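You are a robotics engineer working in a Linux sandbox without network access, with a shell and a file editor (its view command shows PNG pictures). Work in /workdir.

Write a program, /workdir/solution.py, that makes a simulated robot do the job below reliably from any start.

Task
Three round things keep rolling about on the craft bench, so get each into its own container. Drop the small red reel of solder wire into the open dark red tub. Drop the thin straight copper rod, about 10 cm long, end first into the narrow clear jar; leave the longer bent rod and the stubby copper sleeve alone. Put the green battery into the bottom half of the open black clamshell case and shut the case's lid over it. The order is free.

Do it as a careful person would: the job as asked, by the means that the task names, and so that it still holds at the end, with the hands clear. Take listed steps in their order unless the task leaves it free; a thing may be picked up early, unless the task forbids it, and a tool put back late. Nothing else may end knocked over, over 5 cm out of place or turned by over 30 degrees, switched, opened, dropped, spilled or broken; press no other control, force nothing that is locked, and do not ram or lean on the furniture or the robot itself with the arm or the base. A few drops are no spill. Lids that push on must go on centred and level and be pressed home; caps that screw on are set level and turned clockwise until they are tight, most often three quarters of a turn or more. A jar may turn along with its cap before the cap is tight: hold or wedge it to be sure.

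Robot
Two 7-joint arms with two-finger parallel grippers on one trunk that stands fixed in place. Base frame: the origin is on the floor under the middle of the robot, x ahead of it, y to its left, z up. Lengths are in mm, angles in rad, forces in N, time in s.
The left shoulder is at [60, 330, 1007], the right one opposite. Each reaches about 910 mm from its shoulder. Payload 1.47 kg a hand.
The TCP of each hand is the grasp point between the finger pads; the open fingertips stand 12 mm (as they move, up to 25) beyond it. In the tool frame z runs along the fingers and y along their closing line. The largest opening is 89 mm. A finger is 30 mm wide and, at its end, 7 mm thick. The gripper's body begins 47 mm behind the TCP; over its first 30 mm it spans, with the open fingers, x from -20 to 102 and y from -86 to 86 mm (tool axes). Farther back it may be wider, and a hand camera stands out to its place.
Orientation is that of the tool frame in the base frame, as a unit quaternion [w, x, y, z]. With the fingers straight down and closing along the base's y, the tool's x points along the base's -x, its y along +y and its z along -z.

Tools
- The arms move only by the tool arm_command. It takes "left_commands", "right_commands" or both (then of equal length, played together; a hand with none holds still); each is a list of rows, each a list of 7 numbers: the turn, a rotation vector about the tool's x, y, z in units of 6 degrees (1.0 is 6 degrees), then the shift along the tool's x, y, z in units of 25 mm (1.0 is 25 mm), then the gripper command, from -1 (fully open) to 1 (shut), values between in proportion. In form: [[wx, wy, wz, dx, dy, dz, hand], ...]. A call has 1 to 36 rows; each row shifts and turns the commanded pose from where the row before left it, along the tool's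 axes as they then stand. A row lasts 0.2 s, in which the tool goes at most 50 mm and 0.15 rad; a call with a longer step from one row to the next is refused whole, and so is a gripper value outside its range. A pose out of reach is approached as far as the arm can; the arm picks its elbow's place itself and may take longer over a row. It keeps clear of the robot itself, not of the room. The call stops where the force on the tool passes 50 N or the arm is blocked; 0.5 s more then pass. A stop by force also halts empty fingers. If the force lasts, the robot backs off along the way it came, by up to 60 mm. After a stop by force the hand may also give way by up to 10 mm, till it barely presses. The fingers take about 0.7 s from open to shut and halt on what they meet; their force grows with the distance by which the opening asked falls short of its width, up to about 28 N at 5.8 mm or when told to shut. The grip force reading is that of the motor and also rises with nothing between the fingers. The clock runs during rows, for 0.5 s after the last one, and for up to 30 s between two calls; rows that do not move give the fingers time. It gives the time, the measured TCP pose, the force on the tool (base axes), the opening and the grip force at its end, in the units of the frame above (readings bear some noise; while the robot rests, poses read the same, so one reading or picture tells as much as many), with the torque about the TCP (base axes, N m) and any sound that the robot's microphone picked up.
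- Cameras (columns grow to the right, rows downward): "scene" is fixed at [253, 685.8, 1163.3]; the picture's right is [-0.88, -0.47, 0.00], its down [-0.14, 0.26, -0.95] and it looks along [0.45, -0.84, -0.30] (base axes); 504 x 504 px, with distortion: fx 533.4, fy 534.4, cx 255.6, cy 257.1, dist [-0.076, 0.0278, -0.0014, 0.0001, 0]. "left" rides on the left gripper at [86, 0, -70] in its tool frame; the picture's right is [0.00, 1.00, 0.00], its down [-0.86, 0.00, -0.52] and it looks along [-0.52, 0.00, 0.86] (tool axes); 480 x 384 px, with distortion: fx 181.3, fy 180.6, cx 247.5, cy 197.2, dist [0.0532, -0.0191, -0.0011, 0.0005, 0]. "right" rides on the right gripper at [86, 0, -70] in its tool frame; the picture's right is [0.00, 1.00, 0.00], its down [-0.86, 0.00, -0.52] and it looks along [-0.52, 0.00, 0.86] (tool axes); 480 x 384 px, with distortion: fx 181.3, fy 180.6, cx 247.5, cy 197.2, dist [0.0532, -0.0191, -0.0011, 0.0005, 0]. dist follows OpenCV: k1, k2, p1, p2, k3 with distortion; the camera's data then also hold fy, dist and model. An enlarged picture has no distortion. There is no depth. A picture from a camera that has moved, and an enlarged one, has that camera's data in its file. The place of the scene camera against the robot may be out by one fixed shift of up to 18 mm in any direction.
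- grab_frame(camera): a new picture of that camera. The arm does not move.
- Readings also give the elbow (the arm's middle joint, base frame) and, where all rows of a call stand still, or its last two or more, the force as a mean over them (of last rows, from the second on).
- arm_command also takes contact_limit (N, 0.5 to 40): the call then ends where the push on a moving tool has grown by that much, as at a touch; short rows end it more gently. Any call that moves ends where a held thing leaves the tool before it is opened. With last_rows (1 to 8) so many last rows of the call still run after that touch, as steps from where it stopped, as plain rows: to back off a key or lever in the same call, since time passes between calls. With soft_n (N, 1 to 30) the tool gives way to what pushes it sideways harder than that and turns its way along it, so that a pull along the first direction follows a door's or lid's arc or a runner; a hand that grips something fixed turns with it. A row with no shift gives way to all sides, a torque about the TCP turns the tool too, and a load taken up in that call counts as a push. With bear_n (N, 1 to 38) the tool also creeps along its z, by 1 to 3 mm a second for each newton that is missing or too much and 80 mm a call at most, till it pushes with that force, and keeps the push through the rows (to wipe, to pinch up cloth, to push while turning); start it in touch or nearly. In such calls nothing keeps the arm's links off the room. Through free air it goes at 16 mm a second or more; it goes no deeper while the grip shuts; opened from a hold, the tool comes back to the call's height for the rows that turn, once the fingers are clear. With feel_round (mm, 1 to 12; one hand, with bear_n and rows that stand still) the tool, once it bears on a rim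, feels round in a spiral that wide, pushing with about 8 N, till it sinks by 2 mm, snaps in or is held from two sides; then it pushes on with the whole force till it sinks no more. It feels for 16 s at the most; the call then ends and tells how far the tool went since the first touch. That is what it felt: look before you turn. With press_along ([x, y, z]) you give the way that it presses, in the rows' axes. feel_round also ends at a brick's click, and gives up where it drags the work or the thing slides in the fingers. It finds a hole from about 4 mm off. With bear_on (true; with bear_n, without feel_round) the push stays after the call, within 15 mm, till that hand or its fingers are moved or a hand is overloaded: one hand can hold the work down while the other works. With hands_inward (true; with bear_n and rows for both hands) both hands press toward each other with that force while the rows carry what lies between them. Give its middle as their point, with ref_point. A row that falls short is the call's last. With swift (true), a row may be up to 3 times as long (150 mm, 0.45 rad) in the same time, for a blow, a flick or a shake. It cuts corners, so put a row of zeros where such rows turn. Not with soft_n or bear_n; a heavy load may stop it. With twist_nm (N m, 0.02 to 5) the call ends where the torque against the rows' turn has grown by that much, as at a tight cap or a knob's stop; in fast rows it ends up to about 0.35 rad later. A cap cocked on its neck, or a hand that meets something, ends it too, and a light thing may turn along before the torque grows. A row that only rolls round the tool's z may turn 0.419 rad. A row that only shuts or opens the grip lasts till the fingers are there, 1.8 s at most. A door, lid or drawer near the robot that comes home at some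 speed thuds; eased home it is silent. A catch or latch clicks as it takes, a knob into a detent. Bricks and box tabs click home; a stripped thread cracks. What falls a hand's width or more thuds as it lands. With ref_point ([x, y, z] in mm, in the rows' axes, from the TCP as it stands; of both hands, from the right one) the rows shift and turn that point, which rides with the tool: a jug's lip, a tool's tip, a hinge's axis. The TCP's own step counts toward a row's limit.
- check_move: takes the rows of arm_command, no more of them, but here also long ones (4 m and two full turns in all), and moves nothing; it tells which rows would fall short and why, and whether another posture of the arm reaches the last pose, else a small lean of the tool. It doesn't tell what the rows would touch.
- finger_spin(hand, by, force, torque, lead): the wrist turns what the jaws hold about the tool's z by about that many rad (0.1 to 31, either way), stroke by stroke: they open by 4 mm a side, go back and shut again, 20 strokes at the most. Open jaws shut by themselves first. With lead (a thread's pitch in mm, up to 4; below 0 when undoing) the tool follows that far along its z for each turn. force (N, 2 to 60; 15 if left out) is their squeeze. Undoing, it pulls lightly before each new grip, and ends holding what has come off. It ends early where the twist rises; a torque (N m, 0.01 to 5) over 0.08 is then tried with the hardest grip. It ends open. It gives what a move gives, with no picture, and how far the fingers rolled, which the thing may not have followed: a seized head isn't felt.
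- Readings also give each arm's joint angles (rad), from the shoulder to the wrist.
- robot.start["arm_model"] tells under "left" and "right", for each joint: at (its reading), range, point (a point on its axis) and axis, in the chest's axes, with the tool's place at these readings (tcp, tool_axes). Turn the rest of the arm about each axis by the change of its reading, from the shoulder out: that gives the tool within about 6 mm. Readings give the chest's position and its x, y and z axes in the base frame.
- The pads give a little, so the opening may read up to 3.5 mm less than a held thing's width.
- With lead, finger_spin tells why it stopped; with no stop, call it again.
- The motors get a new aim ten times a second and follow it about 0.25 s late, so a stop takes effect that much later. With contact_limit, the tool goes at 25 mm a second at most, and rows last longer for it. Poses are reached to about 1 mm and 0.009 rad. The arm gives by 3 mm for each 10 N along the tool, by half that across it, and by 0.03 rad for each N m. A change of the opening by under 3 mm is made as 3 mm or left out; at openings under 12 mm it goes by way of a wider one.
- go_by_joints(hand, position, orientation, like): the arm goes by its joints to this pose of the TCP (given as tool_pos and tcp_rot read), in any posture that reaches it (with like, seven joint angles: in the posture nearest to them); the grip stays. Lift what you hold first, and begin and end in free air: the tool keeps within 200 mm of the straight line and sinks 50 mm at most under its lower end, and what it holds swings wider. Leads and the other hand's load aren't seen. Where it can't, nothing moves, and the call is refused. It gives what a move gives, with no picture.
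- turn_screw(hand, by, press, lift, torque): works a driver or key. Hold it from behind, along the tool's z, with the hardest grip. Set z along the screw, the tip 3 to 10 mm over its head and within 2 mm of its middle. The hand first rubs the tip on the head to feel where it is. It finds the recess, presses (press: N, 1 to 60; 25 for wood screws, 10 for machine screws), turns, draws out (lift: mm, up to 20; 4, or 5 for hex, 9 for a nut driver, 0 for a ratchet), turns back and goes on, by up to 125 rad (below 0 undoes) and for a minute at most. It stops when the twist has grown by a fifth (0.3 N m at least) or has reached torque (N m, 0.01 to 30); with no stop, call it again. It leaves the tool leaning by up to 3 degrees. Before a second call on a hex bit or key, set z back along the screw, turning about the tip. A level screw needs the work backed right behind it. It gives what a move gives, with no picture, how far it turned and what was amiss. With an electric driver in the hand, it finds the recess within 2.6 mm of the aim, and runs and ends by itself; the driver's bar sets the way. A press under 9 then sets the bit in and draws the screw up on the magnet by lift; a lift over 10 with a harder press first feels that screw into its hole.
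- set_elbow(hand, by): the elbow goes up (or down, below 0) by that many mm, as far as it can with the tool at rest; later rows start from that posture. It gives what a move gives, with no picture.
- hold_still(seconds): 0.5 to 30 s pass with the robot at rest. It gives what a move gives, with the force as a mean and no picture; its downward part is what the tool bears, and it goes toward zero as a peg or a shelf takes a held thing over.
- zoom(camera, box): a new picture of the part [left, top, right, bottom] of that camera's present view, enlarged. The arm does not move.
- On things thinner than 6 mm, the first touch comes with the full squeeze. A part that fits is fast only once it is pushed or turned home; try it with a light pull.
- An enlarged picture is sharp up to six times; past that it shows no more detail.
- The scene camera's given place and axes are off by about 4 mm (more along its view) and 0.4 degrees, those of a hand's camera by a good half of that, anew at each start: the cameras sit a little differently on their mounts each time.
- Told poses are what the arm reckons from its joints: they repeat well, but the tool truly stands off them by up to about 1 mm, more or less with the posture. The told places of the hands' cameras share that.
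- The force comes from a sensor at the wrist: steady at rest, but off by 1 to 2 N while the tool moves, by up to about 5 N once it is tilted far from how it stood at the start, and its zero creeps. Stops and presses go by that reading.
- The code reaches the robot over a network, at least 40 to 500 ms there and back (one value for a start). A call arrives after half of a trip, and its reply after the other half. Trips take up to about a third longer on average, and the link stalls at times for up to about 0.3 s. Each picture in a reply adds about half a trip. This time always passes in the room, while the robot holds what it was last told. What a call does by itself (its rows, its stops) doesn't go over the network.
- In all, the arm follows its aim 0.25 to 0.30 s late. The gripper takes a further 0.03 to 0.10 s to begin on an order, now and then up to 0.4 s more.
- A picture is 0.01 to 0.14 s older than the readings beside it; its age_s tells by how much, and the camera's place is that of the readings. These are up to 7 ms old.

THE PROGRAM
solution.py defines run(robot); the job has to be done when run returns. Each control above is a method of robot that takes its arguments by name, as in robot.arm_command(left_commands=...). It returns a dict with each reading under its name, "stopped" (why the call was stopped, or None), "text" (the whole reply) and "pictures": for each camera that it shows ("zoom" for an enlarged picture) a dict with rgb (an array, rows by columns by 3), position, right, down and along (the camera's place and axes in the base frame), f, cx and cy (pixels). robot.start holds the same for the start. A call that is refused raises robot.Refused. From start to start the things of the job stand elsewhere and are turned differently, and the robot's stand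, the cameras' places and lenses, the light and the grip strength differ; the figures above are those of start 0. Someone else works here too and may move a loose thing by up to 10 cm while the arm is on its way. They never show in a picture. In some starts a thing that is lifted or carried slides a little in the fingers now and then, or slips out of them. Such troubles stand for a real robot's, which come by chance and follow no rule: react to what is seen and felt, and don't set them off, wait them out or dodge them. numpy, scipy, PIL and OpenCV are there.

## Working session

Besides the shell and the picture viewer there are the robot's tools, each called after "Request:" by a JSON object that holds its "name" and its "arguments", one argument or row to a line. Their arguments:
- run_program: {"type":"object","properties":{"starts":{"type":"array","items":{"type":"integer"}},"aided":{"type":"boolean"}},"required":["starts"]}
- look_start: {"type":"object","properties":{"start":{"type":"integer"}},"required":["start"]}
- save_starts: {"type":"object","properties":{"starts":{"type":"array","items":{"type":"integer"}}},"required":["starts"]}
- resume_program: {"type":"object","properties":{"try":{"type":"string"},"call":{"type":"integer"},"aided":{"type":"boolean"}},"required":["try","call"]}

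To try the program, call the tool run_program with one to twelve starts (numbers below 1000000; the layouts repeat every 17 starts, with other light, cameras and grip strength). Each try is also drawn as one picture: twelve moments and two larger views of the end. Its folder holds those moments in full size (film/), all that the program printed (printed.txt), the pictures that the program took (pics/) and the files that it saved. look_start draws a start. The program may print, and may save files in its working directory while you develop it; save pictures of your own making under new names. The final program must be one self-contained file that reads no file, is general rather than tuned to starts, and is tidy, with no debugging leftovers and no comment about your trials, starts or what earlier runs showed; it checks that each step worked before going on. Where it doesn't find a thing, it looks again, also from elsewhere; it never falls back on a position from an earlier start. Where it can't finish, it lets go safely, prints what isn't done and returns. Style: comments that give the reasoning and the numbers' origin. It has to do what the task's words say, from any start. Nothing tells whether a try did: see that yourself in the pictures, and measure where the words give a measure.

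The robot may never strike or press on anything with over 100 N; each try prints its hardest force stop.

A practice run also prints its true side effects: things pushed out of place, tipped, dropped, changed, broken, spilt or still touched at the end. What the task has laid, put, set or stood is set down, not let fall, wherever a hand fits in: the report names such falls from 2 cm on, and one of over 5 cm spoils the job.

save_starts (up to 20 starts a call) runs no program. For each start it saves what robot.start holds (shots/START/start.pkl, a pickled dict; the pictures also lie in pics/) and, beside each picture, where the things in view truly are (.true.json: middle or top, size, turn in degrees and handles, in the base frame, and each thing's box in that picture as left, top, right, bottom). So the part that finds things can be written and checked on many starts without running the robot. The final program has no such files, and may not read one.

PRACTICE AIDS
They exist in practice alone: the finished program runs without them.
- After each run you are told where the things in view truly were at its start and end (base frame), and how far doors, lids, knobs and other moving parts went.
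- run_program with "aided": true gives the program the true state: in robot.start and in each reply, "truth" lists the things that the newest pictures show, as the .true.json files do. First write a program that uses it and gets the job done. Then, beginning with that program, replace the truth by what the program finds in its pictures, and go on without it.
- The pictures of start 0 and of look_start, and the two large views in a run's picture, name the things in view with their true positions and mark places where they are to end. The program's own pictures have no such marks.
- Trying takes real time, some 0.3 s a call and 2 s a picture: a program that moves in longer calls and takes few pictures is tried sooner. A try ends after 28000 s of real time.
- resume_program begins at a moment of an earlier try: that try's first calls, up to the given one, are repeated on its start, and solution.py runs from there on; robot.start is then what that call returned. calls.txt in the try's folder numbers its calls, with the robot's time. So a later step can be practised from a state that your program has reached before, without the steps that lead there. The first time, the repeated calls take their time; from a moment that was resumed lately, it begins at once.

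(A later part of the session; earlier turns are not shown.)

```bash
cd /workdir; cat dev/p3_work.py
```

```text
# ---------------------------------------------------------------------------------------------
# Planning
# ---------------------------------------------------------------------------------------------

CONTAINER = {"reel": "tub", "battery": "case", "rod": "jar"}
HOVER = 70.0  # the last look before a grasp is taken from this far above it
CLUTTER = 40.0  # the tools that lie about on the bench are all lower than this
ROD_GRIP = 13.0  # the pads bite this far from the rod's end, so that most of it hangs free
ROOM = 5.0  # that a grasp should leave to other things: the error of their places
SLIDE = 28.0  # of a container: makes room for a finger, and is well within the 50 mm allowed
LID_PUSH_RADIUS = 78.0  # from the hinge: on the flat of the lid's back, with good leverage


@dataclass
class Style:
    """A way to take a thing, wherever it lies."""
    turn: float  # of the hand's heading from the thing's bearing
    lean: float  # toward the heading
    roll: float  # sideways
    slack: float  # how much wider than the thing the jaws are opened
    shift: float  # of the bite from the thing's middle, toward the heading


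class Planner:
    """Knows where the things are, and works out grasps, release poses and routes among them."""

    def __init__(self):
        self.bench = None  # height of the bench top
        self.things = {}

    def gaps(self, centres, radii, skip=(), hollow=None):
        """The least gap between each set of balls and the things."""
        gaps = np.full(centres.shape[:-1], 200.0)
        for name, thing in self.things.items():
            if name not in skip:
                gaps = np.minimum(gaps, thing.distance(centres, name == hollow) - radii)
        return gaps.min(axis=-1)

    def route(self, start, goal, balls, skip=(), margin=18.0):
        """Straight from start to goal as seen from above, and only as high as needed to clear
        everything: what slips out of a low hand does not fall far."""
        poses = np.array([start] + between(start, goal, 30, 0.26))
        centres = np.array([to_base(pose, balls[:, :3]) for pose in poses])
        raised = centres[:, None] + np.arange(0.0, 260.0, 8.0)[:, None, None] * UP
        free = self.gaps(raised, balls[:, 3], skip) >= margin
        free &= (raised[..., 2] - balls[:, 3]).min(axis=-1) >= self.bench + CLUTTER
        lifts = 8.0 * np.logical_or.accumulate(~free[:, ::-1], axis=1).sum(axis=1)
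        # The neighbours of a raised pose are raised too, so that the legs between them are clear.
        needed = ndimage.maximum_filter1d((poses[:, 2] + lifts) * (lifts > 0), 3)
        poses[:, 2] = np.maximum(poses[:, 2], needed)
        return list(poses) + [goal]

    def cost(self, hand, pose, balls, skip=(), hollow=None, room=1.0):
        """How unwelcome a working pose is for lack of reach or room; infinite if it won't do."""
        spare = min(hand.spare_reach(pose), hand.spare_reach(shifted(pose, UP * HOVER)))
        if spare < 4 or abs(pose[5] - hand.bearing_to(pose)) > 190 * DEG:
            return np.inf
        centres = to_base(pose, balls[:, :3])
        body_height = (centres[:, 2] - balls[:, 3])[balls[:, 2] < -40].min() - self.bench
        gap = min(self.gaps(centres, balls[:, 3], skip, hollow), body_height - 10)
        if gap < room:
            return np.inf
        return 0.5 * max(0, 30 - spare) + 0.15 * max(0, 16 - gap) ** 2

    def grasp_cost(self, hand, thing, style, room):
        """The cost of a grasp, or of the way to it along the fingers if that is more."""
        pose, load = self.grasp(thing, style)
        balls, worst = hand_balls(load.width + style.slack), 0.0
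        for height in (0, HOVER / 2, HOVER):
            if worst < np.inf:
                worst = max(worst, self.cost(hand, drawn_back(pose, height), balls, (thing.name,), room=room))
        return worst

    @staticmethod
    def grasp(thing, style):
        """The pose with the open fingers' lowest corner on the bench, and the load it yields."""
        radius, length = thing.size
        width = length if thing.name == "reel" and thing.lying else 2 * radius
        heading = thing.bearing + style.turn
        pose = leaning(heading, style.lean, style.roll)
        axes = axes_of(pose)
        # A leaning finger reaches lowest with one corner, and a thin thing is pinched there.
        corner = {"rod": 12, "battery": 7, "reel": 0}[thing.name] * np.clip(style.lean / (20 * DEG), -1, 1)
        bite = np.array([-corner, 0, fingertip(width) - min(thing.middle[2] - thing.foot[2], 14)])
        # The rod's free end lies on the camera's side, away from the body of a leaning hand.
        axis = level(heading) if thing.name == "rod" else thing.axis
        pose[:3] = thing.middle - axes @ bite + level(heading) * style.shift
        pose[2] += thing.foot[2] - lowest_fingertip(pose, width + style.slack)
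        # The fingertips advance as they close, so the hand rises by as much before it shuts. The
        # reel is taken 5 mm higher still, so that it reaches deeper into the tub.
        advance = thing.foot[2] - lowest_fingertip(pose, width)
        origin = shifted(pose, UP * (advance + {"rod": 0.3, "battery": 1.0, "reel": 5.0}[thing.name]))
        return pose, Load(thing.name, to_tool(origin, thing.middle), axis @ axes, width, origin)

    @staticmethod
    def styles(hand, thing, cramped=False):
        """(cost, style): little lean gives the fuller bite, and the camera should face outward,
        where it sees the work and the wrist is far from its stops. Jaws that leave 12 mm a side
        allow for three times the camera's error; half of that has to do where room is short. The
        upper finger of a rolled hand has to get below the thing's middle, which limits the roll."""
        outward = hand.bearing_to(thing.foot) - thing.bearing
        if thing.lying:
            first = np.pi / 2 if thing.name == "reel" else 0.0
            turns = [outward + wrap(first + half - outward) for half in (0, np.pi)]
        else:
            turns = outward + np.arange(-90, 91, 30) * DEG
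        leans, slacks = (-20, -10, 0, 10, 17, 24, 31, 38, 45), (24, 13)
        rolls = (-10, 0, 10) if thing.name == "battery" else (-4, 0, 4) if cramped else (0,)
        shifts = (ROD_GRIP - ROD_LENGTH / 2 if thing.name == "rod" else 0.0,)
        if cramped:
            leans = range(-45, 61, 15)
            shifts = np.linspace(-1, 1, 5) * (thing.size[1] / 2 - 7) if thing.name != "reel" else shifts
        for turn, lean, roll, slack, shift in product(turns, leans, rolls, slacks, shifts):
            cost = 0.4 * abs(lean) + 0.5 * abs(roll) + 0.1 * abs(turn - outward) / DEG + 2 * (24 - slack)
            yield cost, Style(turn, lean * DEG, roll * DEG, slack, shift)

    def releases(self, hand, load):
        """(cost, pose) of the ways to bring the load down into its container, best first."""
        ways = {"reel": self.reel_releases, "battery": self.battery_releases, "rod": self.rod_releases}
        return cheapest(ways[load.name](hand, load, self.things[CONTAINER[load.name]]))

    def reel_releases(self, hand, load, tub):
        # The finger links meet the rim when the TCP is about 37 mm below it.
        level_lean = np.arctan2(load.axis[0], -load.axis[2]) if abs(load.axis[2]) > 0.7 else 0.0
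        for turn, lean in product((-60, -30, 0, 30, 60), (0, 10, 17, 24, 31)):
            pose = placed(leaning(hand.bearing_to(tub.foot) + turn * DEG, lean * DEG), [0, 0, -20], tub.foot)
            pose[2] = tub.foot[2] + TUB_HEIGHT - 37
            cost = self.cost(hand, pose, hand_balls(load.width), skip=("tub", "reel"))
            yield cost + 0.1 * abs(turn) + 0.2 * lean + 0.5 * abs(lean - level_lean / DEG), pose

    def battery_releases(self, hand, load, case):
        # The battery goes down level, with the hand clear of the walls and of the open lid.
        balls = np.vstack([hand_balls(load.width + 12), load.balls()])
        lean = wrap(np.arctan2(load.axis[2], load.axis[0]), np.pi)
        along, front = level(case.bearing), level(case.bearing + np.pi / 2)
        for turn, roll, ahead, aside in product(range(-60, 61, 20), (-12, 0, 12), (-35, 0, 35), (0, 12)):
            place = case.foot + ahead * along + aside * front + UP * (FLOOR + BATTERY_RADIUS)
            pose = placed(leaning(hand.bearing_to(case.foot) + turn * DEG, lean, roll * DEG), load.middle, place)
            cost = self.cost(hand, pose, balls, skip=("battery",), hollow="case")
            yield cost + 0.05 * abs(turn) + 0.3 * abs(roll) + 0.05 * abs(ahead), pose

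    def rod_releases(self, hand, load, jar):
        # The rod hangs straight down when the tool leans by the angle between rod and fingers,
        # with the camera underneath. The fingers end just above the jar's rim. The jar also has
        # room for a slant of 16 degrees about the middle of the 70 mm that go in.
        lean = np.arctan2(load.axis[0], load.axis[2])
        for turn, roll, slant, short in product(range(-60, 61, 15), (-np.pi, np.pi), (-16, -8, 0, 8, 16), (0, 15)):
            pose = leaning(hand.bearing_to(jar.foot) + turn * DEG, lean - slant * DEG)
            pose[5] += roll
            pose = placed(pose, load.free_end - 35 * load.axis, jar.foot)
            pose[2] += jar.foot[2] + JAR_HEIGHT + 2 + short - lowest_fingertip(pose, load.width)
            cost = self.cost(hand, pose, hand_balls(load.width + 16), skip=("jar", "rod"))
            winding = abs(pose[5] - hand.bearing_to(pose)) / DEG
            yield cost + 0.1 * abs(turn) + abs(slant) + short + 0.3 * max(0, winding - 165), pose

    def transfers(self, hands, thing):
        """(cost, hand, style, release pose) for taking a thing to its container, best first."""
        options = []
        for hand in hands:
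            releases = {}  # by lean, which decides how the thing sits in the hand
            for cost, style in self.styles(hand, thing):
                cost += self.grasp_cost(hand, thing, style, ROOM)
                if cost < np.inf:
                    if style.lean not in releases:
                        releases[style.lean] = self.releases(hand, self.grasp(thing, style)[1])[:2]
                    options += [(cost + extra, hand, style, pose) for extra, pose in releases[style.lean]]
        return cheapest(options)

    def rescues(self, hands, thing, home, room):
        """The same for a thing that has come to lie too close to a container: it is taken any way
        there is room for and laid at `home`, turned as far toward that bearing as the hand can."""
        turn = wrap(home.bearing - thing.bearing, np.pi)
        places = [replace(thing, foot=np.array([*home.foot[:2], self.bench]), bearing=thing.bearing + share * turn)
                  for share in (1, 0.5, 0)]
        places = [(ways[0][0], place) for place in places for ways in [self.transfers(hands, place)] if ways]
        options = []
        for hand in hands:
            for cost, style in self.styles(hand, thing, cramped=True):
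                cost += self.grasp_cost(hand, thing, style, room)
                for onward, place in places if cost < np.inf else ():
                    load = self.grasp(place, style)[1]
                    balls = np.vstack([hand_balls(load.width + style.slack), load.balls()])
                    extra = onward / 2 + self.cost(hand, load.origin, balls, (thing.name,))
                    options.append((cost + extra, hand, style, load.origin))
        return cheapest(options)

    def slides(self, hands, thing, homes):
        """(what to slide, where to) for freeing a thing that cannot be gripped where it lies: the
        rod or the battery itself, but no nearer to the bench's edge than the things stood at first,
        or else the tub or the case, unless it has been slid already."""
        places = [replace(thing, foot=thing.foot + shift * thing.axis) for shift in range(-140, 141, 40)
                  if thing.name != "reel"]
        places = [(ways[0][0], place.foot) for place in places
                  if place.foot[0] > min(home.foot[0] for home in homes.values())
                  and self.gaps(place.spine(), thing.size[0], (thing.name,)) > ROOM
                  for ways in [self.transfers(hands, place)] if ways]
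        yield from ((thing, goal) for _, goal in cheapest(places))
        containers = [self.things[name] for name in ("tub", "case") if name in self.things]
        for container in sorted(containers, key=lambda container: container.distance(thing.spine()).min()):
            nearest = min(thing.spine(), key=container.distance)
            if container.name == "tub":
                away = unit((container.foot - nearest) * [1, 1, 0])
            else:
                away = -level(container.bearing + np.pi / 2)  # pushed off its middle, it would turn
            goal = np.append((homes[container.name].foot + SLIDE * away)[:2], self.bench)
            if container.distance(nearest) < 60 and np.linalg.norm(goal - container.foot) > SLIDE / 2:
                yield container, goal

    def tub_strokes(self, hands, tub, goal):
        """(cost, hand, first and last pose): the shut fingers go into the tub and slide it to the
        goal by its wall, at a height that clears the reel."""
        way = unit(goal - tub.foot)
        for hand, lean in product(hands, (0, 10, 20, 30)):
            pose = leaning(hand.bearing_to(tub.foot), lean * DEG)
            to_wall = 58 - half_fingers(pose, way)  # 58 is the inner radius at that height
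            poses = [placed(pose, [0, 0, fingertip(0)], place + UP * 62) for place in (tub.foot, goal + way * to_wall)]
            yield lean + max(self.cost(hand, pose, hand_balls(0), ("tub",)) for pose in poses), hand, poses

    def case_strokes(self, hands, case, goal):
        """The same for the case, from outside. The shut fingers lean toward it, so that only their
        tips touch, in the middle of the bottom half's front and at a height that clears a battery."""
        way = -level(case.bearing + np.pi / 2)
        for hand, turn, toward, outward in product(hands, range(-90, 91, 30), (15, 25, 35), (0, 20, 40)):
            heading = hand.bearing_to(case.foot)
            lean = (toward * way + outward * level(heading)) * DEG
            pose = np.array([0, 0, 0, *lean[:2], heading + turn * DEG])
            to_wall = CASE_WIDTH / 2 + half_fingers(pose, way)
            start, end = (tip_at(pose, foot - way * to_wall + UP * 18)
                          for foot in (case.foot - 12 * way, goal + CASE_TAPER * way))
            cost = max(self.cost(hand, start, hand_balls(0)), self.cost(hand, end, hand_balls(0), ("case",)))
            yield cost + 0.2 * (toward + outward) + 0.05 * abs(turn), hand, (start, end)

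    def bar_strokes(self, hands, bar, goal):
        """The same for the rod or the battery: the shut fingertips press on it crosswise and draw it
        along its own length, the one way that it does not roll. They aim 10 mm too low, to be sure
        of the touch."""
        radius, length = bar.size
        for hand, side, lean, ahead in product(hands, (-90, 90), range(-45, 46, 15), (-0.35, 0, 0.35)):
            outward = hand.bearing_to(bar.foot)
            pose = np.array([0, 0, 0, *(lean * DEG * bar.axis[:2]), outward + wrap(bar.bearing + side * DEG - outward)])
            poses = [tip_at(pose, foot + ahead * length * bar.axis + UP * 2 * radius) for foot in (bar.foot, goal)]
            cost = max(self.cost(hand, pose, hand_balls(0), (bar.name,)) for pose in np.linspace(*poses, 5))
            yield cost + 0.3 * abs(lean) + 10 * abs(ahead), hand, [shifted(pose, -10 * UP) for pose in poses]

    def lid_pushes(self, hands):
        """(cost, hand, poses): the shut fingers' tip comes up to the open lid from behind and
        goes round the hinge with it, to 8 mm above where its back lies when shut."""
        case = self.things["case"]
        stages = [(LID_OPEN, 35)] + [(angle, 8) for angle in np.linspace(LID_OPEN, 0, 11)]
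        options = []
        for hand, turn, lean, ahead in product(hands, range(-60, 61, 20), (10, 20, 30, 40), (-35, 0, 35)):
            heading = hand.bearing_to(case.foot) + turn * DEG
            arc = []
            for angle, gap in stages:
                hinge, axes = case.lid_frame(angle)
                place = hinge + np.array([ahead, LID_PUSH_RADIUS, LID_DEPTH + gap]) @ axes
                arc.append(placed(leaning(heading, lean * DEG), [-15, 0, fingertip(0)], place))
            cost = (self.cost(hand, arc[0], hand_balls(0))
                    + max(self.cost(hand, pose, hand_balls(0), skip=("case",)) for pose in (arc[5], arc[-1])))
            crosswise = abs(wrap(heading - case.bearing, np.pi)) / DEG
            options.append((cost + 0.2 * lean + 0.2 * crosswise + 0.1 * abs(ahead), hand, arc))
        return cheapest(options)


def cheapest(options):
    """The options that will do, by their cost, which is their first item."""
    return sorted((option for option in options if option[0] < np.inf), key=lambda option: option[0])


def shortlist(options):
    """The dozen cheapest options of each hand, which is their second item."""
    taken = Counter()
    for option in cheapest(options):
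        taken[option[1]] += 1
        if taken[option[1]] <= 12:
            yield option
```

```bash
cd /workdir; cat dev/p4_job.py
```

```text
# ---------------------------------------------------------------------------------------------
# Keeping track of the bench
# ---------------------------------------------------------------------------------------------

# The hands look from (ahead, aside), this high above the bench and leaning forward so that their
# cameras face down. The later lookouts see behind the containers and out to the sides.
LOOKOUTS = ((500, 200), (630, 130), (420, 420))
LOOKOUT_HEIGHT, LOOKOUT_LEAN = 280.0, 40 * DEG
SURVEY_BOXES = ((10, 30, 250, 222), (230, 30, 470, 222))  # the picture above the fingers, in two halves
NUDGE = 130.0  # a thing may be moved by 100 mm, and then roll a little
ASTRAY = 16.0  # a thing seen this far from its place has moved: twice the cameras' worst error
# Least scores for a thing anywhere on the bench: between what it gets in full view, and what the
# things that look most like it get.
LEAST_SCORE = {"reel": 0.6, "battery": 0.6, "rod": 0.8, "tub": 0.55, "case": 0.62, "jar": 0.33}
HALF_HIDDEN = 0.4  # of the 0.8 or so in full view; enough for a loose thing near its last place
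# In the very place where a thing should be, a glimpse is enough. A container is hidden more, by
# the hand above it.
GLIMPSE = dict.fromkeys(CONTAINER, 0.27) | dict.fromkeys(CONTAINER.values(), 0.15)


class Lookout(Planner):
    """Moves the cameras about, and keeps the places of the things up to date."""

    def __init__(self, robot):
        super().__init__()
        self.robot = robot
        self.hands = [Hand(robot, "left"), Hand(robot, "right")]
        self.homes = {}  # the things as they were first seen

    def other(self, hand):
        return self.hands[1 - self.hands.index(hand)]

    def zoom(self, hand, box, target):
        reply = self.robot.zoom(camera=hand.name, box=[int(edge) for edge in box])
        view = View(reply["pictures"]["zoom"], target, self.hands)
        view.rgb *= hand.gains
        return view

    def look(self, hand, point, radius):
        return self.zoom(hand, hand.box_round(point, radius), point)

    def covers(self):
        return [hull for name in ("tub", "case") if name in self.things for hull in self.things[name].hulls()]

    def park(self, hand, pose):
        """Take an empty hand to a pose high above the bench."""
        if self.bench is not None:
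            if np.allclose(hand.pose, pose, atol=(3, 3, 3, 0.05, 0.05, 0.05)):
                return
            path = self.route(hand.pose, pose, hand.balls())
            if hand.can_follow(path):
                return hand.move(path, 240)
            hand.follow([shifted(hand.pose, UP * max(0, pose[2] - hand.pose[2]))])
        hand.go_by_joints(pose)

    def stand_by(self, hand, *things):
        """Take the idle hand to the side of the things, which leaves the other's body and arm
        100 mm of room, and turn its camera toward the last of them."""
        aside = hand.side * (max(hand.side * thing.foot[1] for thing in things) + 290)
        place = [things[-1].foot[0] - 210, aside, self.bench + LOOKOUT_HEIGHT + 50]
        self.park(hand, shifted(leaning(-hand.side * 40 * DEG, 52 * DEG), place))

    def survey(self, ahead, aside):
        """For each hand, pictures of all that it sees from this lookout. Until the bench has been
        seen, the hands stay as high as the shoulders."""
        height = self.hands[0].shoulder[2] if self.bench is None else self.bench + LOOKOUT_HEIGHT
        # The hand that is farther in has to make room first.
        for hand in sorted(self.hands, key=lambda hand: hand.side * hand.pose[1]):
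            self.park(hand, shifted(leaning(0.0, LOOKOUT_LEAN), [ahead, hand.side * aside, height]))
            hand.untwist()
        middle = np.array([ahead + 200, 0, height - LOOKOUT_HEIGHT])
        cameras = [[self.zoom(hand, box, middle) for box in SURVEY_BOXES] for hand in self.hands]
        if self.bench is None:
            self.bench = bench_height(*cameras, highest=height - 60)
            for hand, views in zip(self.hands, cameras):
                hand.gains = white_balance(views)
                for view in views:
                    view.rgb *= hand.gains
        return cameras

    def sightings(self, start, reach, cameras):
        """For each likely place of a thing, the likeliest first, how each camera sees it there."""
        name = start.name
        if name == "jar":
            # Glass is too faint for one wide picture: both together name the likely places, and
            # close-ups decide.
            return ([locate(jar, [self.look(hand, jar.middle, 70)], 12)[0] for hand in self.hands]
                    for _, jar in locate(start, cameras[0] + cameras[1], reach)[:3])
        # One camera alone may take the case's lid for its bottom, so the two are weighed together.
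        covers = self.covers() if name in CONTAINER else ()
        postures = {"reel": (False, True)}.get(name, (name in CONTAINER,))
        likely = [locate(replace(start, lying=lying), views, reach, covers=covers)[0][1]
                  for lying, views in product(postures, cameras)]
        return sorted(([locate(thing, views, 12, 12 * DEG, covers)[0] for views in cameras] for thing in likely),
                      key=lambda fits: -sum(score for score, _ in fits))

    def find(self, name, cameras):
        """Look for a thing all over a survey and then, in case that it is half hidden, more
        leniently near its last place; tells whether it was found."""
        searches = [(Thing(name, np.array([*cameras[0][0].eye[:1] + 200, 0, self.bench])), 560, LEAST_SCORE[name])]
        if name in self.things:
            searches.append((self.things[name], NUDGE, HALF_HIDDEN if name in CONTAINER else LEAST_SCORE[name]))
        for start, reach, least in searches:
            for fits in self.sightings(start, reach, cameras):
                score, best = max(fits, key=lambda fit: fit[0])
                if score >= least:
                    # The cameras' errors are independent, so their mean is better than either.
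                    feet = [thing.foot for good, thing in fits if good >= 0.8 * score]
                    self.things[name] = replace(best, foot=np.mean(feet, axis=0))
                    self.homes.setdefault(name, replace(best))
                    return True
        return False

    def has_moved(self, name, views, covers=()):
        """Compare a thing's place with fresh pictures, and take over a new one if it fits them
        clearly better. Returns whether it did, and the thing as these pictures show it."""
        known = self.things[name]
        score, here = locate(known, views, 0.6 * ASTRAY, 12 * DEG, covers)[0]
        rival, there = locate(known, views, NUDGE, np.pi, covers)[0]
        if rival > max(score + 0.15, HALF_HIDDEN):
            self.things[name] = there
            return True, there
        if score < GLIMPSE[name]:
            raise Setback(f"the {name} is no longer to be seen")
        return False, here

    def container_has_moved(self, name):
        views = [self.look(hand, self.things[name].middle, 190) for hand in self.hands]
        return self.has_moved(name, views)[0]

    def is_inside(self, name, cameras):
        """Whether the pictures show a thing in its container."""
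        container = self.things[CONTAINER[name]]
        if name == "rod":
            # It takes both cameras to tell a rod in the jar from one behind it.
            views = [self.look(hand, container.middle, 80) for hand in self.hands]
            return rod_in_jar_score(container, views) > HALF_HIDDEN
        for lying, views in product((True, False) if name == "reel" else (True,), cameras):
            score, thing = locate(Thing(name, container.foot + UP * FLOOR, 0.0, lying), views, CASE_LENGTH / 2)[0]
            # Inside, its middle is 18 mm or more within the outline; under the overhang, 5 at most.
            if score > GLIMPSE[name] and container.distance(thing.middle) < -11:
                return True
        return False

    def case_is_open(self, cameras):
        """A shut case leaves the open lid's outline without edges, and gets only half the score."""
        case = replace(self.things["case"], lid=LID_OPEN)
        return np.mean([locate(case, views, 12, 12 * DEG)[0][0] for views in cameras]) > LEAST_SCORE["case"]


# ---------------------------------------------------------------------------------------------
# The job
# ---------------------------------------------------------------------------------------------

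# The rod comes last: the hand lies almost on its side for it, and needs the room that the reel,
# the battery and the open lid take up.
STEPS = {"reel": "the reel is not in the tub", "battery": "the battery is not in the case",
         "lid": "the case is not shut", "rod": "the rod is not in the jar"}
ATTEMPTS = 8  # for each step
# How far above its release pose a load is clear of the container's rim.
ABOVE_RIM = {"reel": 75.0, "battery": 43.0, "rod": 100.0}


class Job(Lookout):
    def __init__(self, robot):
        super().__init__(robot)
        self.done = set()
        self.lid_pushed = False
        self.lowest_touch = np.inf

    def work(self):
        """Look the bench over and do one step, until all are done or have had their attempts."""
        attempts, failures = Counter(), Counter()
        for _ in range(ATTEMPTS * len(STEPS)):
            step = None
            try:
                missing = self.take_stock()
                possible = [step for step in STEPS if step not in self.done and attempts[step] < ATTEMPTS
                            and not missing & {step, CONTAINER.get(step, "case")}
                            and (step != "lid" or "battery" in self.done)]
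                if not possible:
                    break
                # After two failures the other steps get their turn: they may clear the way.
                step = min(possible, key=lambda step: failures[step] // 2)
                attempts[step] += 1
                self.shut_lid() if step == "lid" else self.transfer(step)
            except (Setback, self.robot.Refused) as trouble:
                print(f"Starting over: {trouble}")
                failures[step] += 1
                self.let_go()
        for step, lack in STEPS.items():
            if step not in self.done:
                print(f"Not done: {lack}.")

    def take_stock(self):
        """Find all that is still needed, from further lookouts if need be, and note what is in
        its container. Returns the names of what could not be found."""
        missing = {"tub", "jar", *CONTAINER, *([] if "lid" in self.done else ["case"])} - self.done
        for lookout in LOOKOUTS:
            cameras = self.survey(*lookout)
            if "lid" in self.done and self.case_is_open(cameras):
                self.done.remove("lid")
                self.things["case"].lid = LID_OPEN
            for name in (*CONTAINER.values(), *CONTAINER):
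                if name not in missing:
                    continue
                if CONTAINER.get(name) in self.things and self.is_inside(name, cameras):
                    self.finish(name)
                # A lid that was pushed part of the way no longer looks like the open case's.
                if name in self.done or self.find(name, cameras) or (name == "case" and self.lid_pushed):
                    missing.remove(name)
            if not missing:
                break
        return missing

    def finish(self, name):
        self.done.add(name)
        self.things.pop(name, None)

    def transfer(self, name):
        """Take a thing to its container or, if it lies too cramped for that, out into the open."""
        thing = self.things[name]
        direct = self.approach(thing, self.transfers(self.hands, thing))
        way = direct or self.approach(thing, self.rescues(self.hands, thing, self.homes[name], ROOM))
        if not way and any(self.slide(*slide) for slide in self.slides(self.hands, thing, self.homes)):
            return
        # As a last resort the fingers may brush what is in the way.
        way = way or self.approach(thing, self.rescues(self.hands, thing, self.homes[name], -2 * ROOM))
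        if not way:
            raise Setback(f"neither hand can get at the {name}")
        hand, style, goal = way
        self.pick_up(hand, name, style)
        try:
            if not direct:
                hand.load.origin = goal
                self.let_go()
            elif name == "rod":
                self.insert_rod(hand)
            else:
                self.set_down(hand)
        finally:
            if name in self.things and not hand.load:
                self.things[name].foot[:2] = hand.pose[:2]  # where to look for it next

    def approach(self, thing, options):
        """Bring a hand up to the thing for the first option that check_move confirms all the way
        to its goal, and return that option's hand, style and goal."""
        for _, hand, style, goal in shortlist(options):
            self.stand_by(self.other(hand), thing, self.things[CONTAINER[thing.name]])
            grasp, load = self.grasp(thing, style)
            path = self.route(hand.pose, drawn_back(grasp, HOVER), hand_balls(load.width + style.slack))
            carry = self.route(drawn_back(grasp, CLUTTER), shifted(goal, UP * ABOVE_RIM[thing.name]),
                               np.vstack([hand_balls(load.width), load.balls()]), skip=(thing.name,))
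            if hand.can_follow([*path, grasp, *carry, goal]):
                hand.opening = load.width + style.slack
                hand.move(path)
                return hand, style, goal
        return None

    def slide(self, thing, goal):
        """Slide a thing over the bench with the shut fingers; tells whether a hand could try it."""
        strokes = {"tub": self.tub_strokes, "case": self.case_strokes}.get(thing.name, self.bar_strokes)
        for _, hand, (start, end) in shortlist(strokes(self.hands, thing, goal)):
            self.stand_by(self.other(hand), thing)
            path = self.route(hand.pose, shifted(start, UP * HOVER), hand_balls(0))
            if hand.can_follow([*path, start, end]):
                hand.opening = 0
                hand.move(path)
                touched = hand.feel(start)
                if hand.pose[2] < start[2] + 16:  # any higher, and the fingers stand on a rim
                    if touched:
                        hand.move([shifted(hand.pose, -2.5 * UP)])  # the arm gives, and presses with 4 N
                    hand.feel(shifted(hand.pose, (end - start)[:3]), force=10)  # they all slide with less
                    thing.foot = goal + (hand.pose - end)[:3] * [1, 1, 0]
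                hand.move([shifted(hand.pose, UP * 8), path[-1]], 100)
                return True
        return False

    def pick_up(self, hand, name, style):
        """Take a last look, feel down to the bench, grip the thing and lift it clear."""
        view = self.look(hand, self.things[name].middle, 100)
        moved, self.things[name] = self.has_moved(name, [view], self.covers())
        if moved:
            raise Setback(f"the {name} has moved")
        grasp, load = self.grasp(self.things[name], style)
        hand.move([drawn_back(grasp, HOVER)])
        # The pictures give the bench's height to within 10 mm; the fingers feel the rest.
        touched = hand.feel(drawn_back(grasp, -18))
        error = hand.pose[2] - grasp[2]
        if touched and error < 12:
            load.origin[2] += error
            hand.move([load.origin])
            hand.set_jaws(0)
            if abs(hand.width - load.width) < 4:  # the pads give by up to 3.5 mm
                hand.load = load
                self.felt_bench(self.bench + error)
                return hand.move([drawn_back(hand.pose, CLUTTER)], 100)
            hand.set_jaws(load.width + style.slack)
        hand.move([drawn_back(hand.pose, CLUTTER)], 100)
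        raise Setback(f"the fingers missed the {name}")

    def felt_bench(self, height):
        """The lowest touch so far is the bench; higher ones were on something that lies on it."""
        self.bench = self.lowest_touch = min(self.lowest_touch, height)
        for thing in self.things.values():
            thing.foot[2] = self.bench

    def carry(self, hand, above, margin):
        """Carry the load to `above(release pose)`; returns the release pose. Of equal ones that
        is taken which turns the hand least."""
        options = [(cost + 0.05 * abs(pose[5] - hand.pose[5]) / DEG, pose)
                   for cost, pose in self.releases(hand, hand.load)]
        for _, release in cheapest(options)[:12]:
            path = self.route(hand.pose, above(release), hand.balls(), (hand.load.name,), margin)
            if hand.can_follow(path + [release]):
                hand.move(path, 100)
                return release
        raise Setback(f"the {CONTAINER[hand.load.name]} is out of reach")

    def set_down(self, hand):
        """Lower the reel or the battery into its container, by touch, and let go of it there."""
        name, container = hand.load.name, CONTAINER[hand.load.name]
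        for _ in range(3):
            release = self.carry(hand, lambda pose: shifted(pose, UP * ABOVE_RIM[name]), 14)
            if self.container_has_moved(container):
                continue
            touched = hand.feel(shifted(release, -15 * UP))
            # A touch far too early is the load on the rim. The battery has to meet the floor; the
            # tub is too deep for that, and the reel drops the last 2 cm.
            arrived = hand.pose[2] < release[2] + 15 and (touched or name == "reel")
            if not self.container_has_moved(container) and arrived:
                break
            hand.move([shifted(hand.pose, UP * (release[2] + ABOVE_RIM[name] - hand.pose[2]))], 100)
        else:
            raise Setback(f"the {name} did not go into the {container}")
        if touched and name == "reel":
            hand.move([shifted(hand.pose, UP * 3)])  # the opening fingers must not lever on the rim
        hand.release(8 if name == "reel" else 12)
        hand.move([shifted(hand.pose, UP * 110)])
        if self.is_inside(name, [[self.look(hand, self.things[container].middle, 100)]]):
            self.finish(name)

    def sight_rod(self, hand, least_score):
        """See from the side how the rod sits in the fingers and where the jar is; returns how far
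        the rod's tip is off the jar's axis."""
        view = self.look(self.other(hand), self.things["jar"].foot + UP * JAR_HEIGHT, 150)
        _, seen = self.has_moved("jar", [view])
        # Shifting the camera until it shows the jar in its place takes its error out of the rod's.
        jar = self.things["jar"]
        view.eye += jar.foot - seen.foot
        score, load = locate_held_rod(hand.load, hand.pose, [view])
        if score < least_score:
            raise Setback("the rod is not to be seen in the fingers")
        hand.load = load
        return np.linalg.norm((to_base(hand.pose, load.free_end) - jar.foot)[:2])

    def insert_rod(self, hand):
        """A rod that misses would tip the light jar without being felt, so the other hand watches
        it above the mouth and again when it is a third of the way in."""
        def entry(release, height):
            return placed(release, hand.load.free_end, self.things["jar"].foot + UP * (JAR_HEIGHT + height))

        for _ in range(5):
            release = self.carry(hand, lambda pose: entry(pose, 30), 25)
            aimed, at_mouth = hand.pose, entry(release, 0)
            if self.sight_rod(hand, HALF_HIDDEN) > 5:  # a third of the 15 mm left round it in the mouth
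                continue
            blocked = hand.feel(at_mouth) or hand.feel(at_mouth + (release - at_mouth) / 3)
            if not blocked and self.sight_rod(hand, GLIMPSE["rod"]) < JAR_MOUTH_RADIUS - ROD_RADIUS:
                break
            hand.move([aimed], 60)
        else:
            raise Setback("the rod did not go into the jar")
        if hand.feel(release):
            hand.move([shifted(hand.pose, UP * 3)])
        hand.release(14)
        hand.move([shifted(hand.pose, UP * 40)], 100)

    def shut_lid(self):
        """Push the lid over with the shut fingers, and feel whether it lies flat on the case."""
        case = self.things["case"]
        for _, hand, arc in shortlist(self.lid_pushes(self.hands)):
            self.stand_by(self.other(hand), case)
            approach = self.route(hand.pose, shifted(arc[0], UP * 80), hand_balls(0))
            if hand.can_follow(approach + arc):
                break
        else:
            raise Setback("neither hand can get behind the lid")
        hand.opening = 0
        hand.move(approach)
        if not self.lid_pushed and self.container_has_moved("case"):
            raise Setback("the case has moved")
        self.lid_pushed = True
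        # The lid swings with under 1 N, so 8 N means that something is in the way.
        if hand.feel(arc[0]) or hand.follow(arc, 25, contact_limit=8):
            raise Setback("the hand met something on its way round the hinge")
        touched = hand.feel(shifted(hand.pose, -18 * UP), speed=5, force=5)
        gap = lowest_fingertip(hand.pose, 0) - (self.bench + CASE_HEIGHT + LID_DEPTH)
        hand.move([shifted(hand.pose, UP * 60)], 100)
        # The bench's height is known to 4 mm, and the case may stand 3 mm lower than the mat on
        # which that was felt.
        if not touched or not -7 < gap < 4:
            raise Setback("the lid did not come to rest on the case")
        case.lid = 0.0
        self.done.add("lid")

    def let_go(self):
        """Lay a held thing down, by touch, where it came from."""
        for hand in self.hands:
            if hand.load:
                origin = hand.load.origin
                hand.follow(self.route(hand.pose, shifted(origin, UP * HOVER), hand.balls(), (hand.load.name,)), 100)
                hand.follow([shifted(hand.pose, UP * (origin[2] - 10 - hand.pose[2]))], 25, contact_limit=3)
                hand.release(13)
                hand.follow([shifted(hand.pose, UP * HOVER)], 100)


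def run(robot):
    Job(robot).work()
```

```bash
cd /workdir; cat runs/032_start176/printed.txt; sed -n 70,110p runs/032_start176/calls.txt; cat runs/032_start176/notes.txt | head -120; cat dev/p6_sabotage.py
```

```text
SABOTAGE battery [678.  84.] -56 True
   now [680.0, 93.0, 732.0] 123.0 tub [738.0, 147.0, 767.0] nudged [4. 3.] call 73
   STOPPED 85 stopped in row 28 (left hand): the force on the tool passed its limit at 50 N (the readings are from after the stop); the commanded pose is now the measured one
Starting over: the left hand was stopped: stopped in row 28 (left hand): the force on the tool passed its limit at 50 N (the readings are from after the stop); the commanded pose is now the measured one
SABOTAGE rod [758.  56.] 70 True
   now [758.0, 57.0, 728.0] -108.0 tub [764.0, 170.0, 767.0] nudged [-0. -0.] call 194
70 147.0 s zoom
71 147.3 s zoom
72 147.6 s zoom
73 147.9 s zoom
74 148.3 s zoom
75 148.7 s zoom
76 149.0 s zoom
77 149.3 s zoom
78 153.7 s zoom
79 154.2 s zoom
80 155.4 s zoom
81 155.7 s zoom
82 163.7 s check_move
83 166.9 s arm_command
84 167.1 s check_move
85 173.7 s arm_command
86 173.9 s check_move
87 180.3 s arm_command
88 180.5 s check_move
89 183.6 s arm_command
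90 183.8 s zoom
91 184.2 s zoom
92 184.5 s zoom
93 184.8 s zoom
94 189.7 s zoom
95 190.1 s zoom
96 191.3 s zoom
97 191.6 s zoom
98 198.8 s check_move
99 202.0 s arm_command
100 202.2 s check_move
101 205.1 s arm_command
102 209.1 s arm_command
103 213.6 s arm_command
104 215.7 s arm_command
105 215.9 s check_move
106 219.3 s arm_command
107 219.5 s check_move
108 222.4 s arm_command
109 222.8 s zoom
110 223.1 s zoom
1  byjoints park right [ 1.1 -0.4 -0.4  2.  -0.2  1.6 -2.4] [ 0.1 -0.4  0.2  2.6 -0.4  0.3  0.6]
2  byjoints park left [ 0.7 -0.3 -0.3  2.1 -0.1  1.3 -2.7] [ 0.1 -0.4  0.3  2.6 -0.3  0.3  0.6]
6  loc sightings tub  2 560 0.82 next 0.00 [1 3] 0
6  loc sightings tub  2 560 0.90 next 0.00 [2 4] 0
6  loc <genexpr> tub  2 12 0.82 next 0.00 [1 3] 0
6  loc <genexpr> tub  2 12 0.90 next 0.00 [2 5] 0
6  loc <genexpr> tub  2 12 0.82 next 0.00 [1 3] 0
6  loc <genexpr> tub  2 12 0.90 next 0.00 [2 4] 0
6  loc sightings case  2 560 0.60 next 0.44 [-3  4] -163
6  loc sightings case  2 560 0.93 next 0.62 [ 0 -2] 18
6  loc <genexpr> case  2 12 0.60 next 0.00 [-3  4] -163
6  loc <genexpr> case  2 12 0.40 next 0.00 [  5 -10] -151
6  loc <genexpr> case  2 12 0.55 next 0.00 [1 5] 17
6  loc <genexpr> case  2 12 0.93 next 0.00 [ 0 -2] 18
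6  loc sightings jar  4 560 0.47 next 0.23 [5 2] 0
7  loc <genexpr> jar  1 12 0.50 next 0.21 [ 2 -1] 0
8  loc <genexpr> jar  1 12 0.48 next 0.00 [4 4] 0
8  loc is_inside reel lying 2 92 0.00 next 0.00 [121 198] -179
8  loc is_inside reel lying 2 92 0.00 next 0.00 [121 211] 155
8  loc is_inside reel  2 92 0.00 next 0.00 [134 190] 0
8  loc is_inside reel  2 92 0.00 next 0.00 [128 206] 0
8  loc sightings reel  2 560 0.96 next 0.34 [1 0] 0
8  loc sightings reel  2 560 0.89 next 0.39 [0 1] 0
8  loc sightings reel lying 2 560 0.62 next 0.55 [-3 11] 114
8  loc sightings reel lying 2 560 0.59 next 0.47 [-5 -2] -91
8  loc <genexpr> reel  2 12 0.96 next 0.00 [1 0] 0
8  loc <genexpr> reel  2 12 0.89 next 0.00 [0 1] 0
8  loc <genexpr> reel  2 12 0.96 next 0.00 [1 0] 0
8  loc <genexpr> reel  2 12 0.89 next 0.00 [0 1] 0
8  loc <genexpr> reel lying 2 12 0.62 next 0.54 [-3 11] 114
8  loc <genexpr> reel lying 2 12 0.26 next 0.19 [-4 -2] 88
8  loc <genexpr> reel lying 2 12 0.24 next 0.16 [-9  8] -109
8  loc <genexpr> reel lying 2 12 0.59 next 0.00 [-5 -2] -91
8  loc is_inside battery lying 2 92 0.12 next 0.12 [ 109 -185] 30
8  loc is_inside battery lying 2 92 0.05 next 0.04 [ 159 -320] 6
8  loc sightings battery lying 2 560 0.89 next 0.00 [6 1] -2
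8  loc sightings battery lying 2 560 0.91 next 0.00 [7 1] 6
8  loc <genexpr> battery lying 2 12 0.89 next 0.00 [6 1] -2
8  loc <genexpr> battery lying 2 12 0.91 next 0.00 [6 1] 6
8  loc <genexpr> battery lying 2 12 0.89 next 0.00 [7 1] -2
8  loc <genexpr> battery lying 2 12 0.91 next 0.00 [7 1] 5
10  injar 0.03
10  loc sightings rod lying 2 560 0.94 next 0.67 [3 1] 0
10  loc sightings rod lying 2 560 0.96 next 0.61 [1 1] 0
10  loc <genexpr> rod lying 2 12 0.94 next 0.00 [3 1] 0
10  loc <genexpr> rod lying 2 12 0.96 next 0.00 [1 1] 0
10  loc <genexpr> rod lying 2 12 0.94 next 0.00 [3 1] 0
10  loc <genexpr> rod lying 2 12 0.96 next 0.00 [1 1] 0
14  approach reel 220 ('left', [-34, 10, 0], 24, 0)
15  loc has_moved reel  1 9 0.83 next 0.00 [-2  2] 0
15  loc has_moved reel  1 130 0.83 next 0.17 [-2  2] 0
17  feel pick_up left True dz 22.5 tip 725.3 w 77.9 [  8.  -6. -34.]
24  loc has_moved tub  2 9 0.60 next 0.00 [-1  2] 0
24  loc has_moved tub  2 130 0.60 next 0.00 [-1  2] 0
25  feel set_down left True dz 16.4 tip 750.3 w 53.1 [  9.  -3. -15.]
27  loc has_moved tub  2 9 0.37 next 0.00 [-1  1] 0
27  loc has_moved tub  2 130 0.37 next 0.00 [-1  1] 0
29    MOVED solder wire reel [748.0, 151.0, 762.0] -> [748.0, 151.0, 743.0] -161.0 0
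31  loc is_inside reel lying 1 92 0.47 next 0.00 [4 0] -13
39  loc sightings tub  2 560 0.68 next 0.24 [-5  7] 0
39  loc sightings tub  2 560 0.81 next 0.00 [0 0] 0
39  loc <genexpr> tub  2 12 0.72 next 0.00 [-6  2] 0
39  loc <genexpr> tub  2 12 0.81 next 0.24 [0 0] 0
39  loc <genexpr> tub  2 12 0.72 next 0.00 [-7  2] 0
39  loc <genexpr> tub  2 12 0.81 next 0.00 [0 0] 0
39  loc sightings case  2 560 0.59 next 0.46 [-4  9] -162
39  loc sightings case  2 560 0.89 next 0.58 [-5 -3] 18
39  loc <genexpr> case  2 12 0.57 next 0.00 [-6  5] -164
39  loc <genexpr> case  2 12 0.39 next 0.00 [  1 -12] -151
39  loc <genexpr> case  2 12 0.55 next 0.00 [-4  9] 18
39  loc <genexpr> case  2 12 0.89 next 0.00 [-5 -3] 18
39  loc sightings jar  4 560 0.51 next 0.25 [-1  1] 0
40  loc <genexpr> jar  1 12 0.52 next 0.00 [-2  2] 0
41  loc <genexpr> jar  1 12 0.49 next 0.16 [-1  1] 0
41  loc is_inside battery lying 2 92 0.12 next 0.10 [  83 -291] -33
41  loc is_inside battery lying 2 92 0.05 next 0.04 [ 106 -285] 3
41  loc sightings battery lying 2 560 0.89 next 0.00 [5 3] 1
41  loc sightings battery lying 2 560 0.91 next 0.00 [ 5 -2] 4
41  loc <genexpr> battery lying 2 12 0.89 next 0.00 [5 3] 1
41  loc <genexpr> battery lying 2 12 0.91 next 0.00 [ 5 -2] 4
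41  loc <genexpr> battery lying 2 12 0.89 next 0.00 [6 3] 1
41  loc <genexpr> battery lying 2 12 0.91 next 0.00 [ 5 -2] 4
43  injar 0.03
43  loc sightings rod lying 2 560 0.93 next 0.69 [1 3] 0
43  loc sightings rod lying 2 560 0.96 next 0.61 [-1 -1] 0
43  loc <genexpr> rod lying 2 12 0.93 next 0.00 [1 3] 0
43  loc <genexpr> rod lying 2 12 0.96 next 0.00 [-1 -2] 0
43  loc <genexpr> rod lying 2 12 0.93 next 0.00 [1 3] 0
43  loc <genexpr> rod lying 2 12 0.96 next 0.00 [-1 -1] 0
47  approach battery 180 ('right', [180, 0, -10], 24, -18)
48  loc has_moved battery lying 1 9 0.91 next 0.00 [8 2] 0
48  loc has_moved battery lying 1 130 0.91 next 0.00 [8 2] 0
50  feel pick_up right True dz 17.0 tip 724.4 w 37.6 [  0.  10. 180.]
55    MOVED solder wire reel [748.0, 151.0, 743.0] -> [751.0, 153.0, 743.0] -160.0 0
55    MOVED dark red tub [740.0, 151.0, 767.0] -> [743.0, 153.0, 767.0] -179.0 0
56    MOVED rechargeable battery [678.0, 95.0, 746.0] -> [680.0, 93.0, 732.0] 123.0 13
67    MOVED solder wire reel [752.0, 154.0, 743.0] -> [746.0, 148.0, 743.0] -161.0 0
67    MOVED dark red tub [744.0, 154.0, 767.0] -> [738.0, 147.0, 767.0] -179.0 0
73 SABOTAGED
77  loc sightings tub  2 560 0.68 next 0.28 [-6  7] 0
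77  loc sightings tub  2 560 0.82 next 0.00 [0 1] 0
77  loc <genexpr> tub  2 12 0.79 next 0.00 [-1  3] 0
77  loc <genexpr> tub  2 12 0.82 next 0.00 [1 2] 0
77  loc <genexpr> tub  2 12 0.79 next 0.00 [-1  3] 0
77  loc <genexpr> tub  2 12 0.82 next 0.00 [0 1] 0
77  loc sightings case  2 560 0.59 next 0.44 [-5  7] -163
77  loc sightings case  2 560 0.92 next 0.57 [-1 -2] 18
77  loc <genexpr> case  2 12 0.59 next 0.00 [-4  8] -162
77  loc <genexpr> case  2 12 0.39 next 0.00 [  3 -12] -150
77  loc <genexpr> case  2 12 0.57 next 0.00 [-2  9] 17
77  loc <genexpr> case  2 12 0.92 next 0.00 [-1 -2] 18
77  loc sightings jar  4 560 0.48 next 0.23 [2 0] 0
78  loc <genexpr> jar  1 12 0.52 next 0.00 [0 1] 0
79  loc <genexpr> jar  1 12 0.49 next 0.10 [0 1] 0
79  loc is_inside battery lying 2 92 0.14 next 0.12 [  42 -187] -2
79  loc is_inside battery lying 2 92 0.05 next 0.04 [ 130 -263] 17
79  loc sightings battery lying 2 560 0.86 next 0.00 [ 5 -3] -61
79  loc sightings battery lying 2 560 0.92 next 0.00 [ 1 -2] -59
79  loc <genexpr> battery lying 2 12 0.85 next 0.00 [ 2 -6] -54
79  loc <genexpr> battery lying 2 12 0.92 next 0.00 [ 0 -2] -59


# dev only: puts things into awkward places before their turn (uses the truth for the set-up alone)
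_transfer=Job.transfer
RNG=None; DONE=set()
def body(t):
    rad,L=t.size
    if t.name=='reel': return np.array([[*t.middle,27.]])
    return np.array([[*(t.middle+t.axis*s),rad] for s in np.linspace(rad-L/2,L/2-rad,9)])
def awkward(self,name):
    home=self.things[name]
    for _ in range(200):
        goal=home.foot+level(RNG.uniform(0,2*np.pi))*RNG.uniform(60,100); turn=RNG.uniform(-np.pi/2,np.pi/2)
        for share in np.linspace(0,1,50):
            u=replace(home,foot=home.foot+share*(goal-home.foot),bearing=home.bearing+turn*share)
            b=body(u); g=min((o.distance(b[:,:3])-b[:,3]).min() for k,o in self.things.items() if k!=name)
            if g<2: break
            last=u; gap=g
        if gap<25 and not self.transfers(self.hands,last): return last
def transfer(self,name):
    global RNG
    if RNG is None: RNG=np.random.default_rng(int(SPY.start['pictures']['left']['rgb'].sum()))
    if name in('battery','rod') and name not in DONE:
        DONE.add(name); home=self.things[name]; T=awkward(self,name); tub0=np.array(SPY.truth[NAMES['tub']]['centre'])
        opts=[(c,h,s,self.grasp(T,s)[1].origin) for c,h,s,_ in self.rescues(self.hands,T,home,-18)]
        opts=[o for o in opts if self.grasp_cost(o[1],home,o[2],3)<np.inf]
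        way=self.approach(home,opts)
        print('SABOTAGE',name,np.round(T.foot[:2]),round(T.bearing/DEG),bool(way))
        if way:
            hand,style,goal=way; self.pick_up(hand,name,style)
            goal=self.grasp(replace(T,foot=np.array([*T.foot[:2],self.bench])),style)[1].origin
            hand.move(self.route(hand.pose,drawn_back(goal,70),hand.balls(),(name,)),100); hand.follow([shifted(goal,UP*1.5)],25)
            hand.release(6); hand.follow([drawn_back(hand.pose,70)],60)
            self.survey(*LOOKOUTS[0]); d=(tub0-SPY.truth[NAMES['tub']]['centre'])*[1,1,0]
            if np.linalg.norm(d)>3:
                hand=self.hands[0]; hand.opening=0; c=np.array([*SPY.truth[NAMES['tub']]['centre'][:2],self.bench])
                p=placed(leaning(bearing_of(d)+(np.pi if d[0]<0 else 0),0),[0,0,25],c+UP*60)
                hand.move(self.route(hand.pose,shifted(p,UP*50),hand.balls())); hand.follow([p,shifted(p,unit(d)*(np.linalg.norm(d)+45)),p,shifted(p,UP*60)],40)
                self.survey(*LOOKOUTS[0])
            print('   now',SPY.truth[NAMES[name]]['centre'],SPY.truth[NAMES[name]]['yaw'],'tub',SPY.truth[NAMES['tub']]['centre'],'nudged',np.round(-d[:2]),'call',SPY.n); say('SABOTAGED')
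            return
    _transfer(self,name)
Job.transfer=transfer
```

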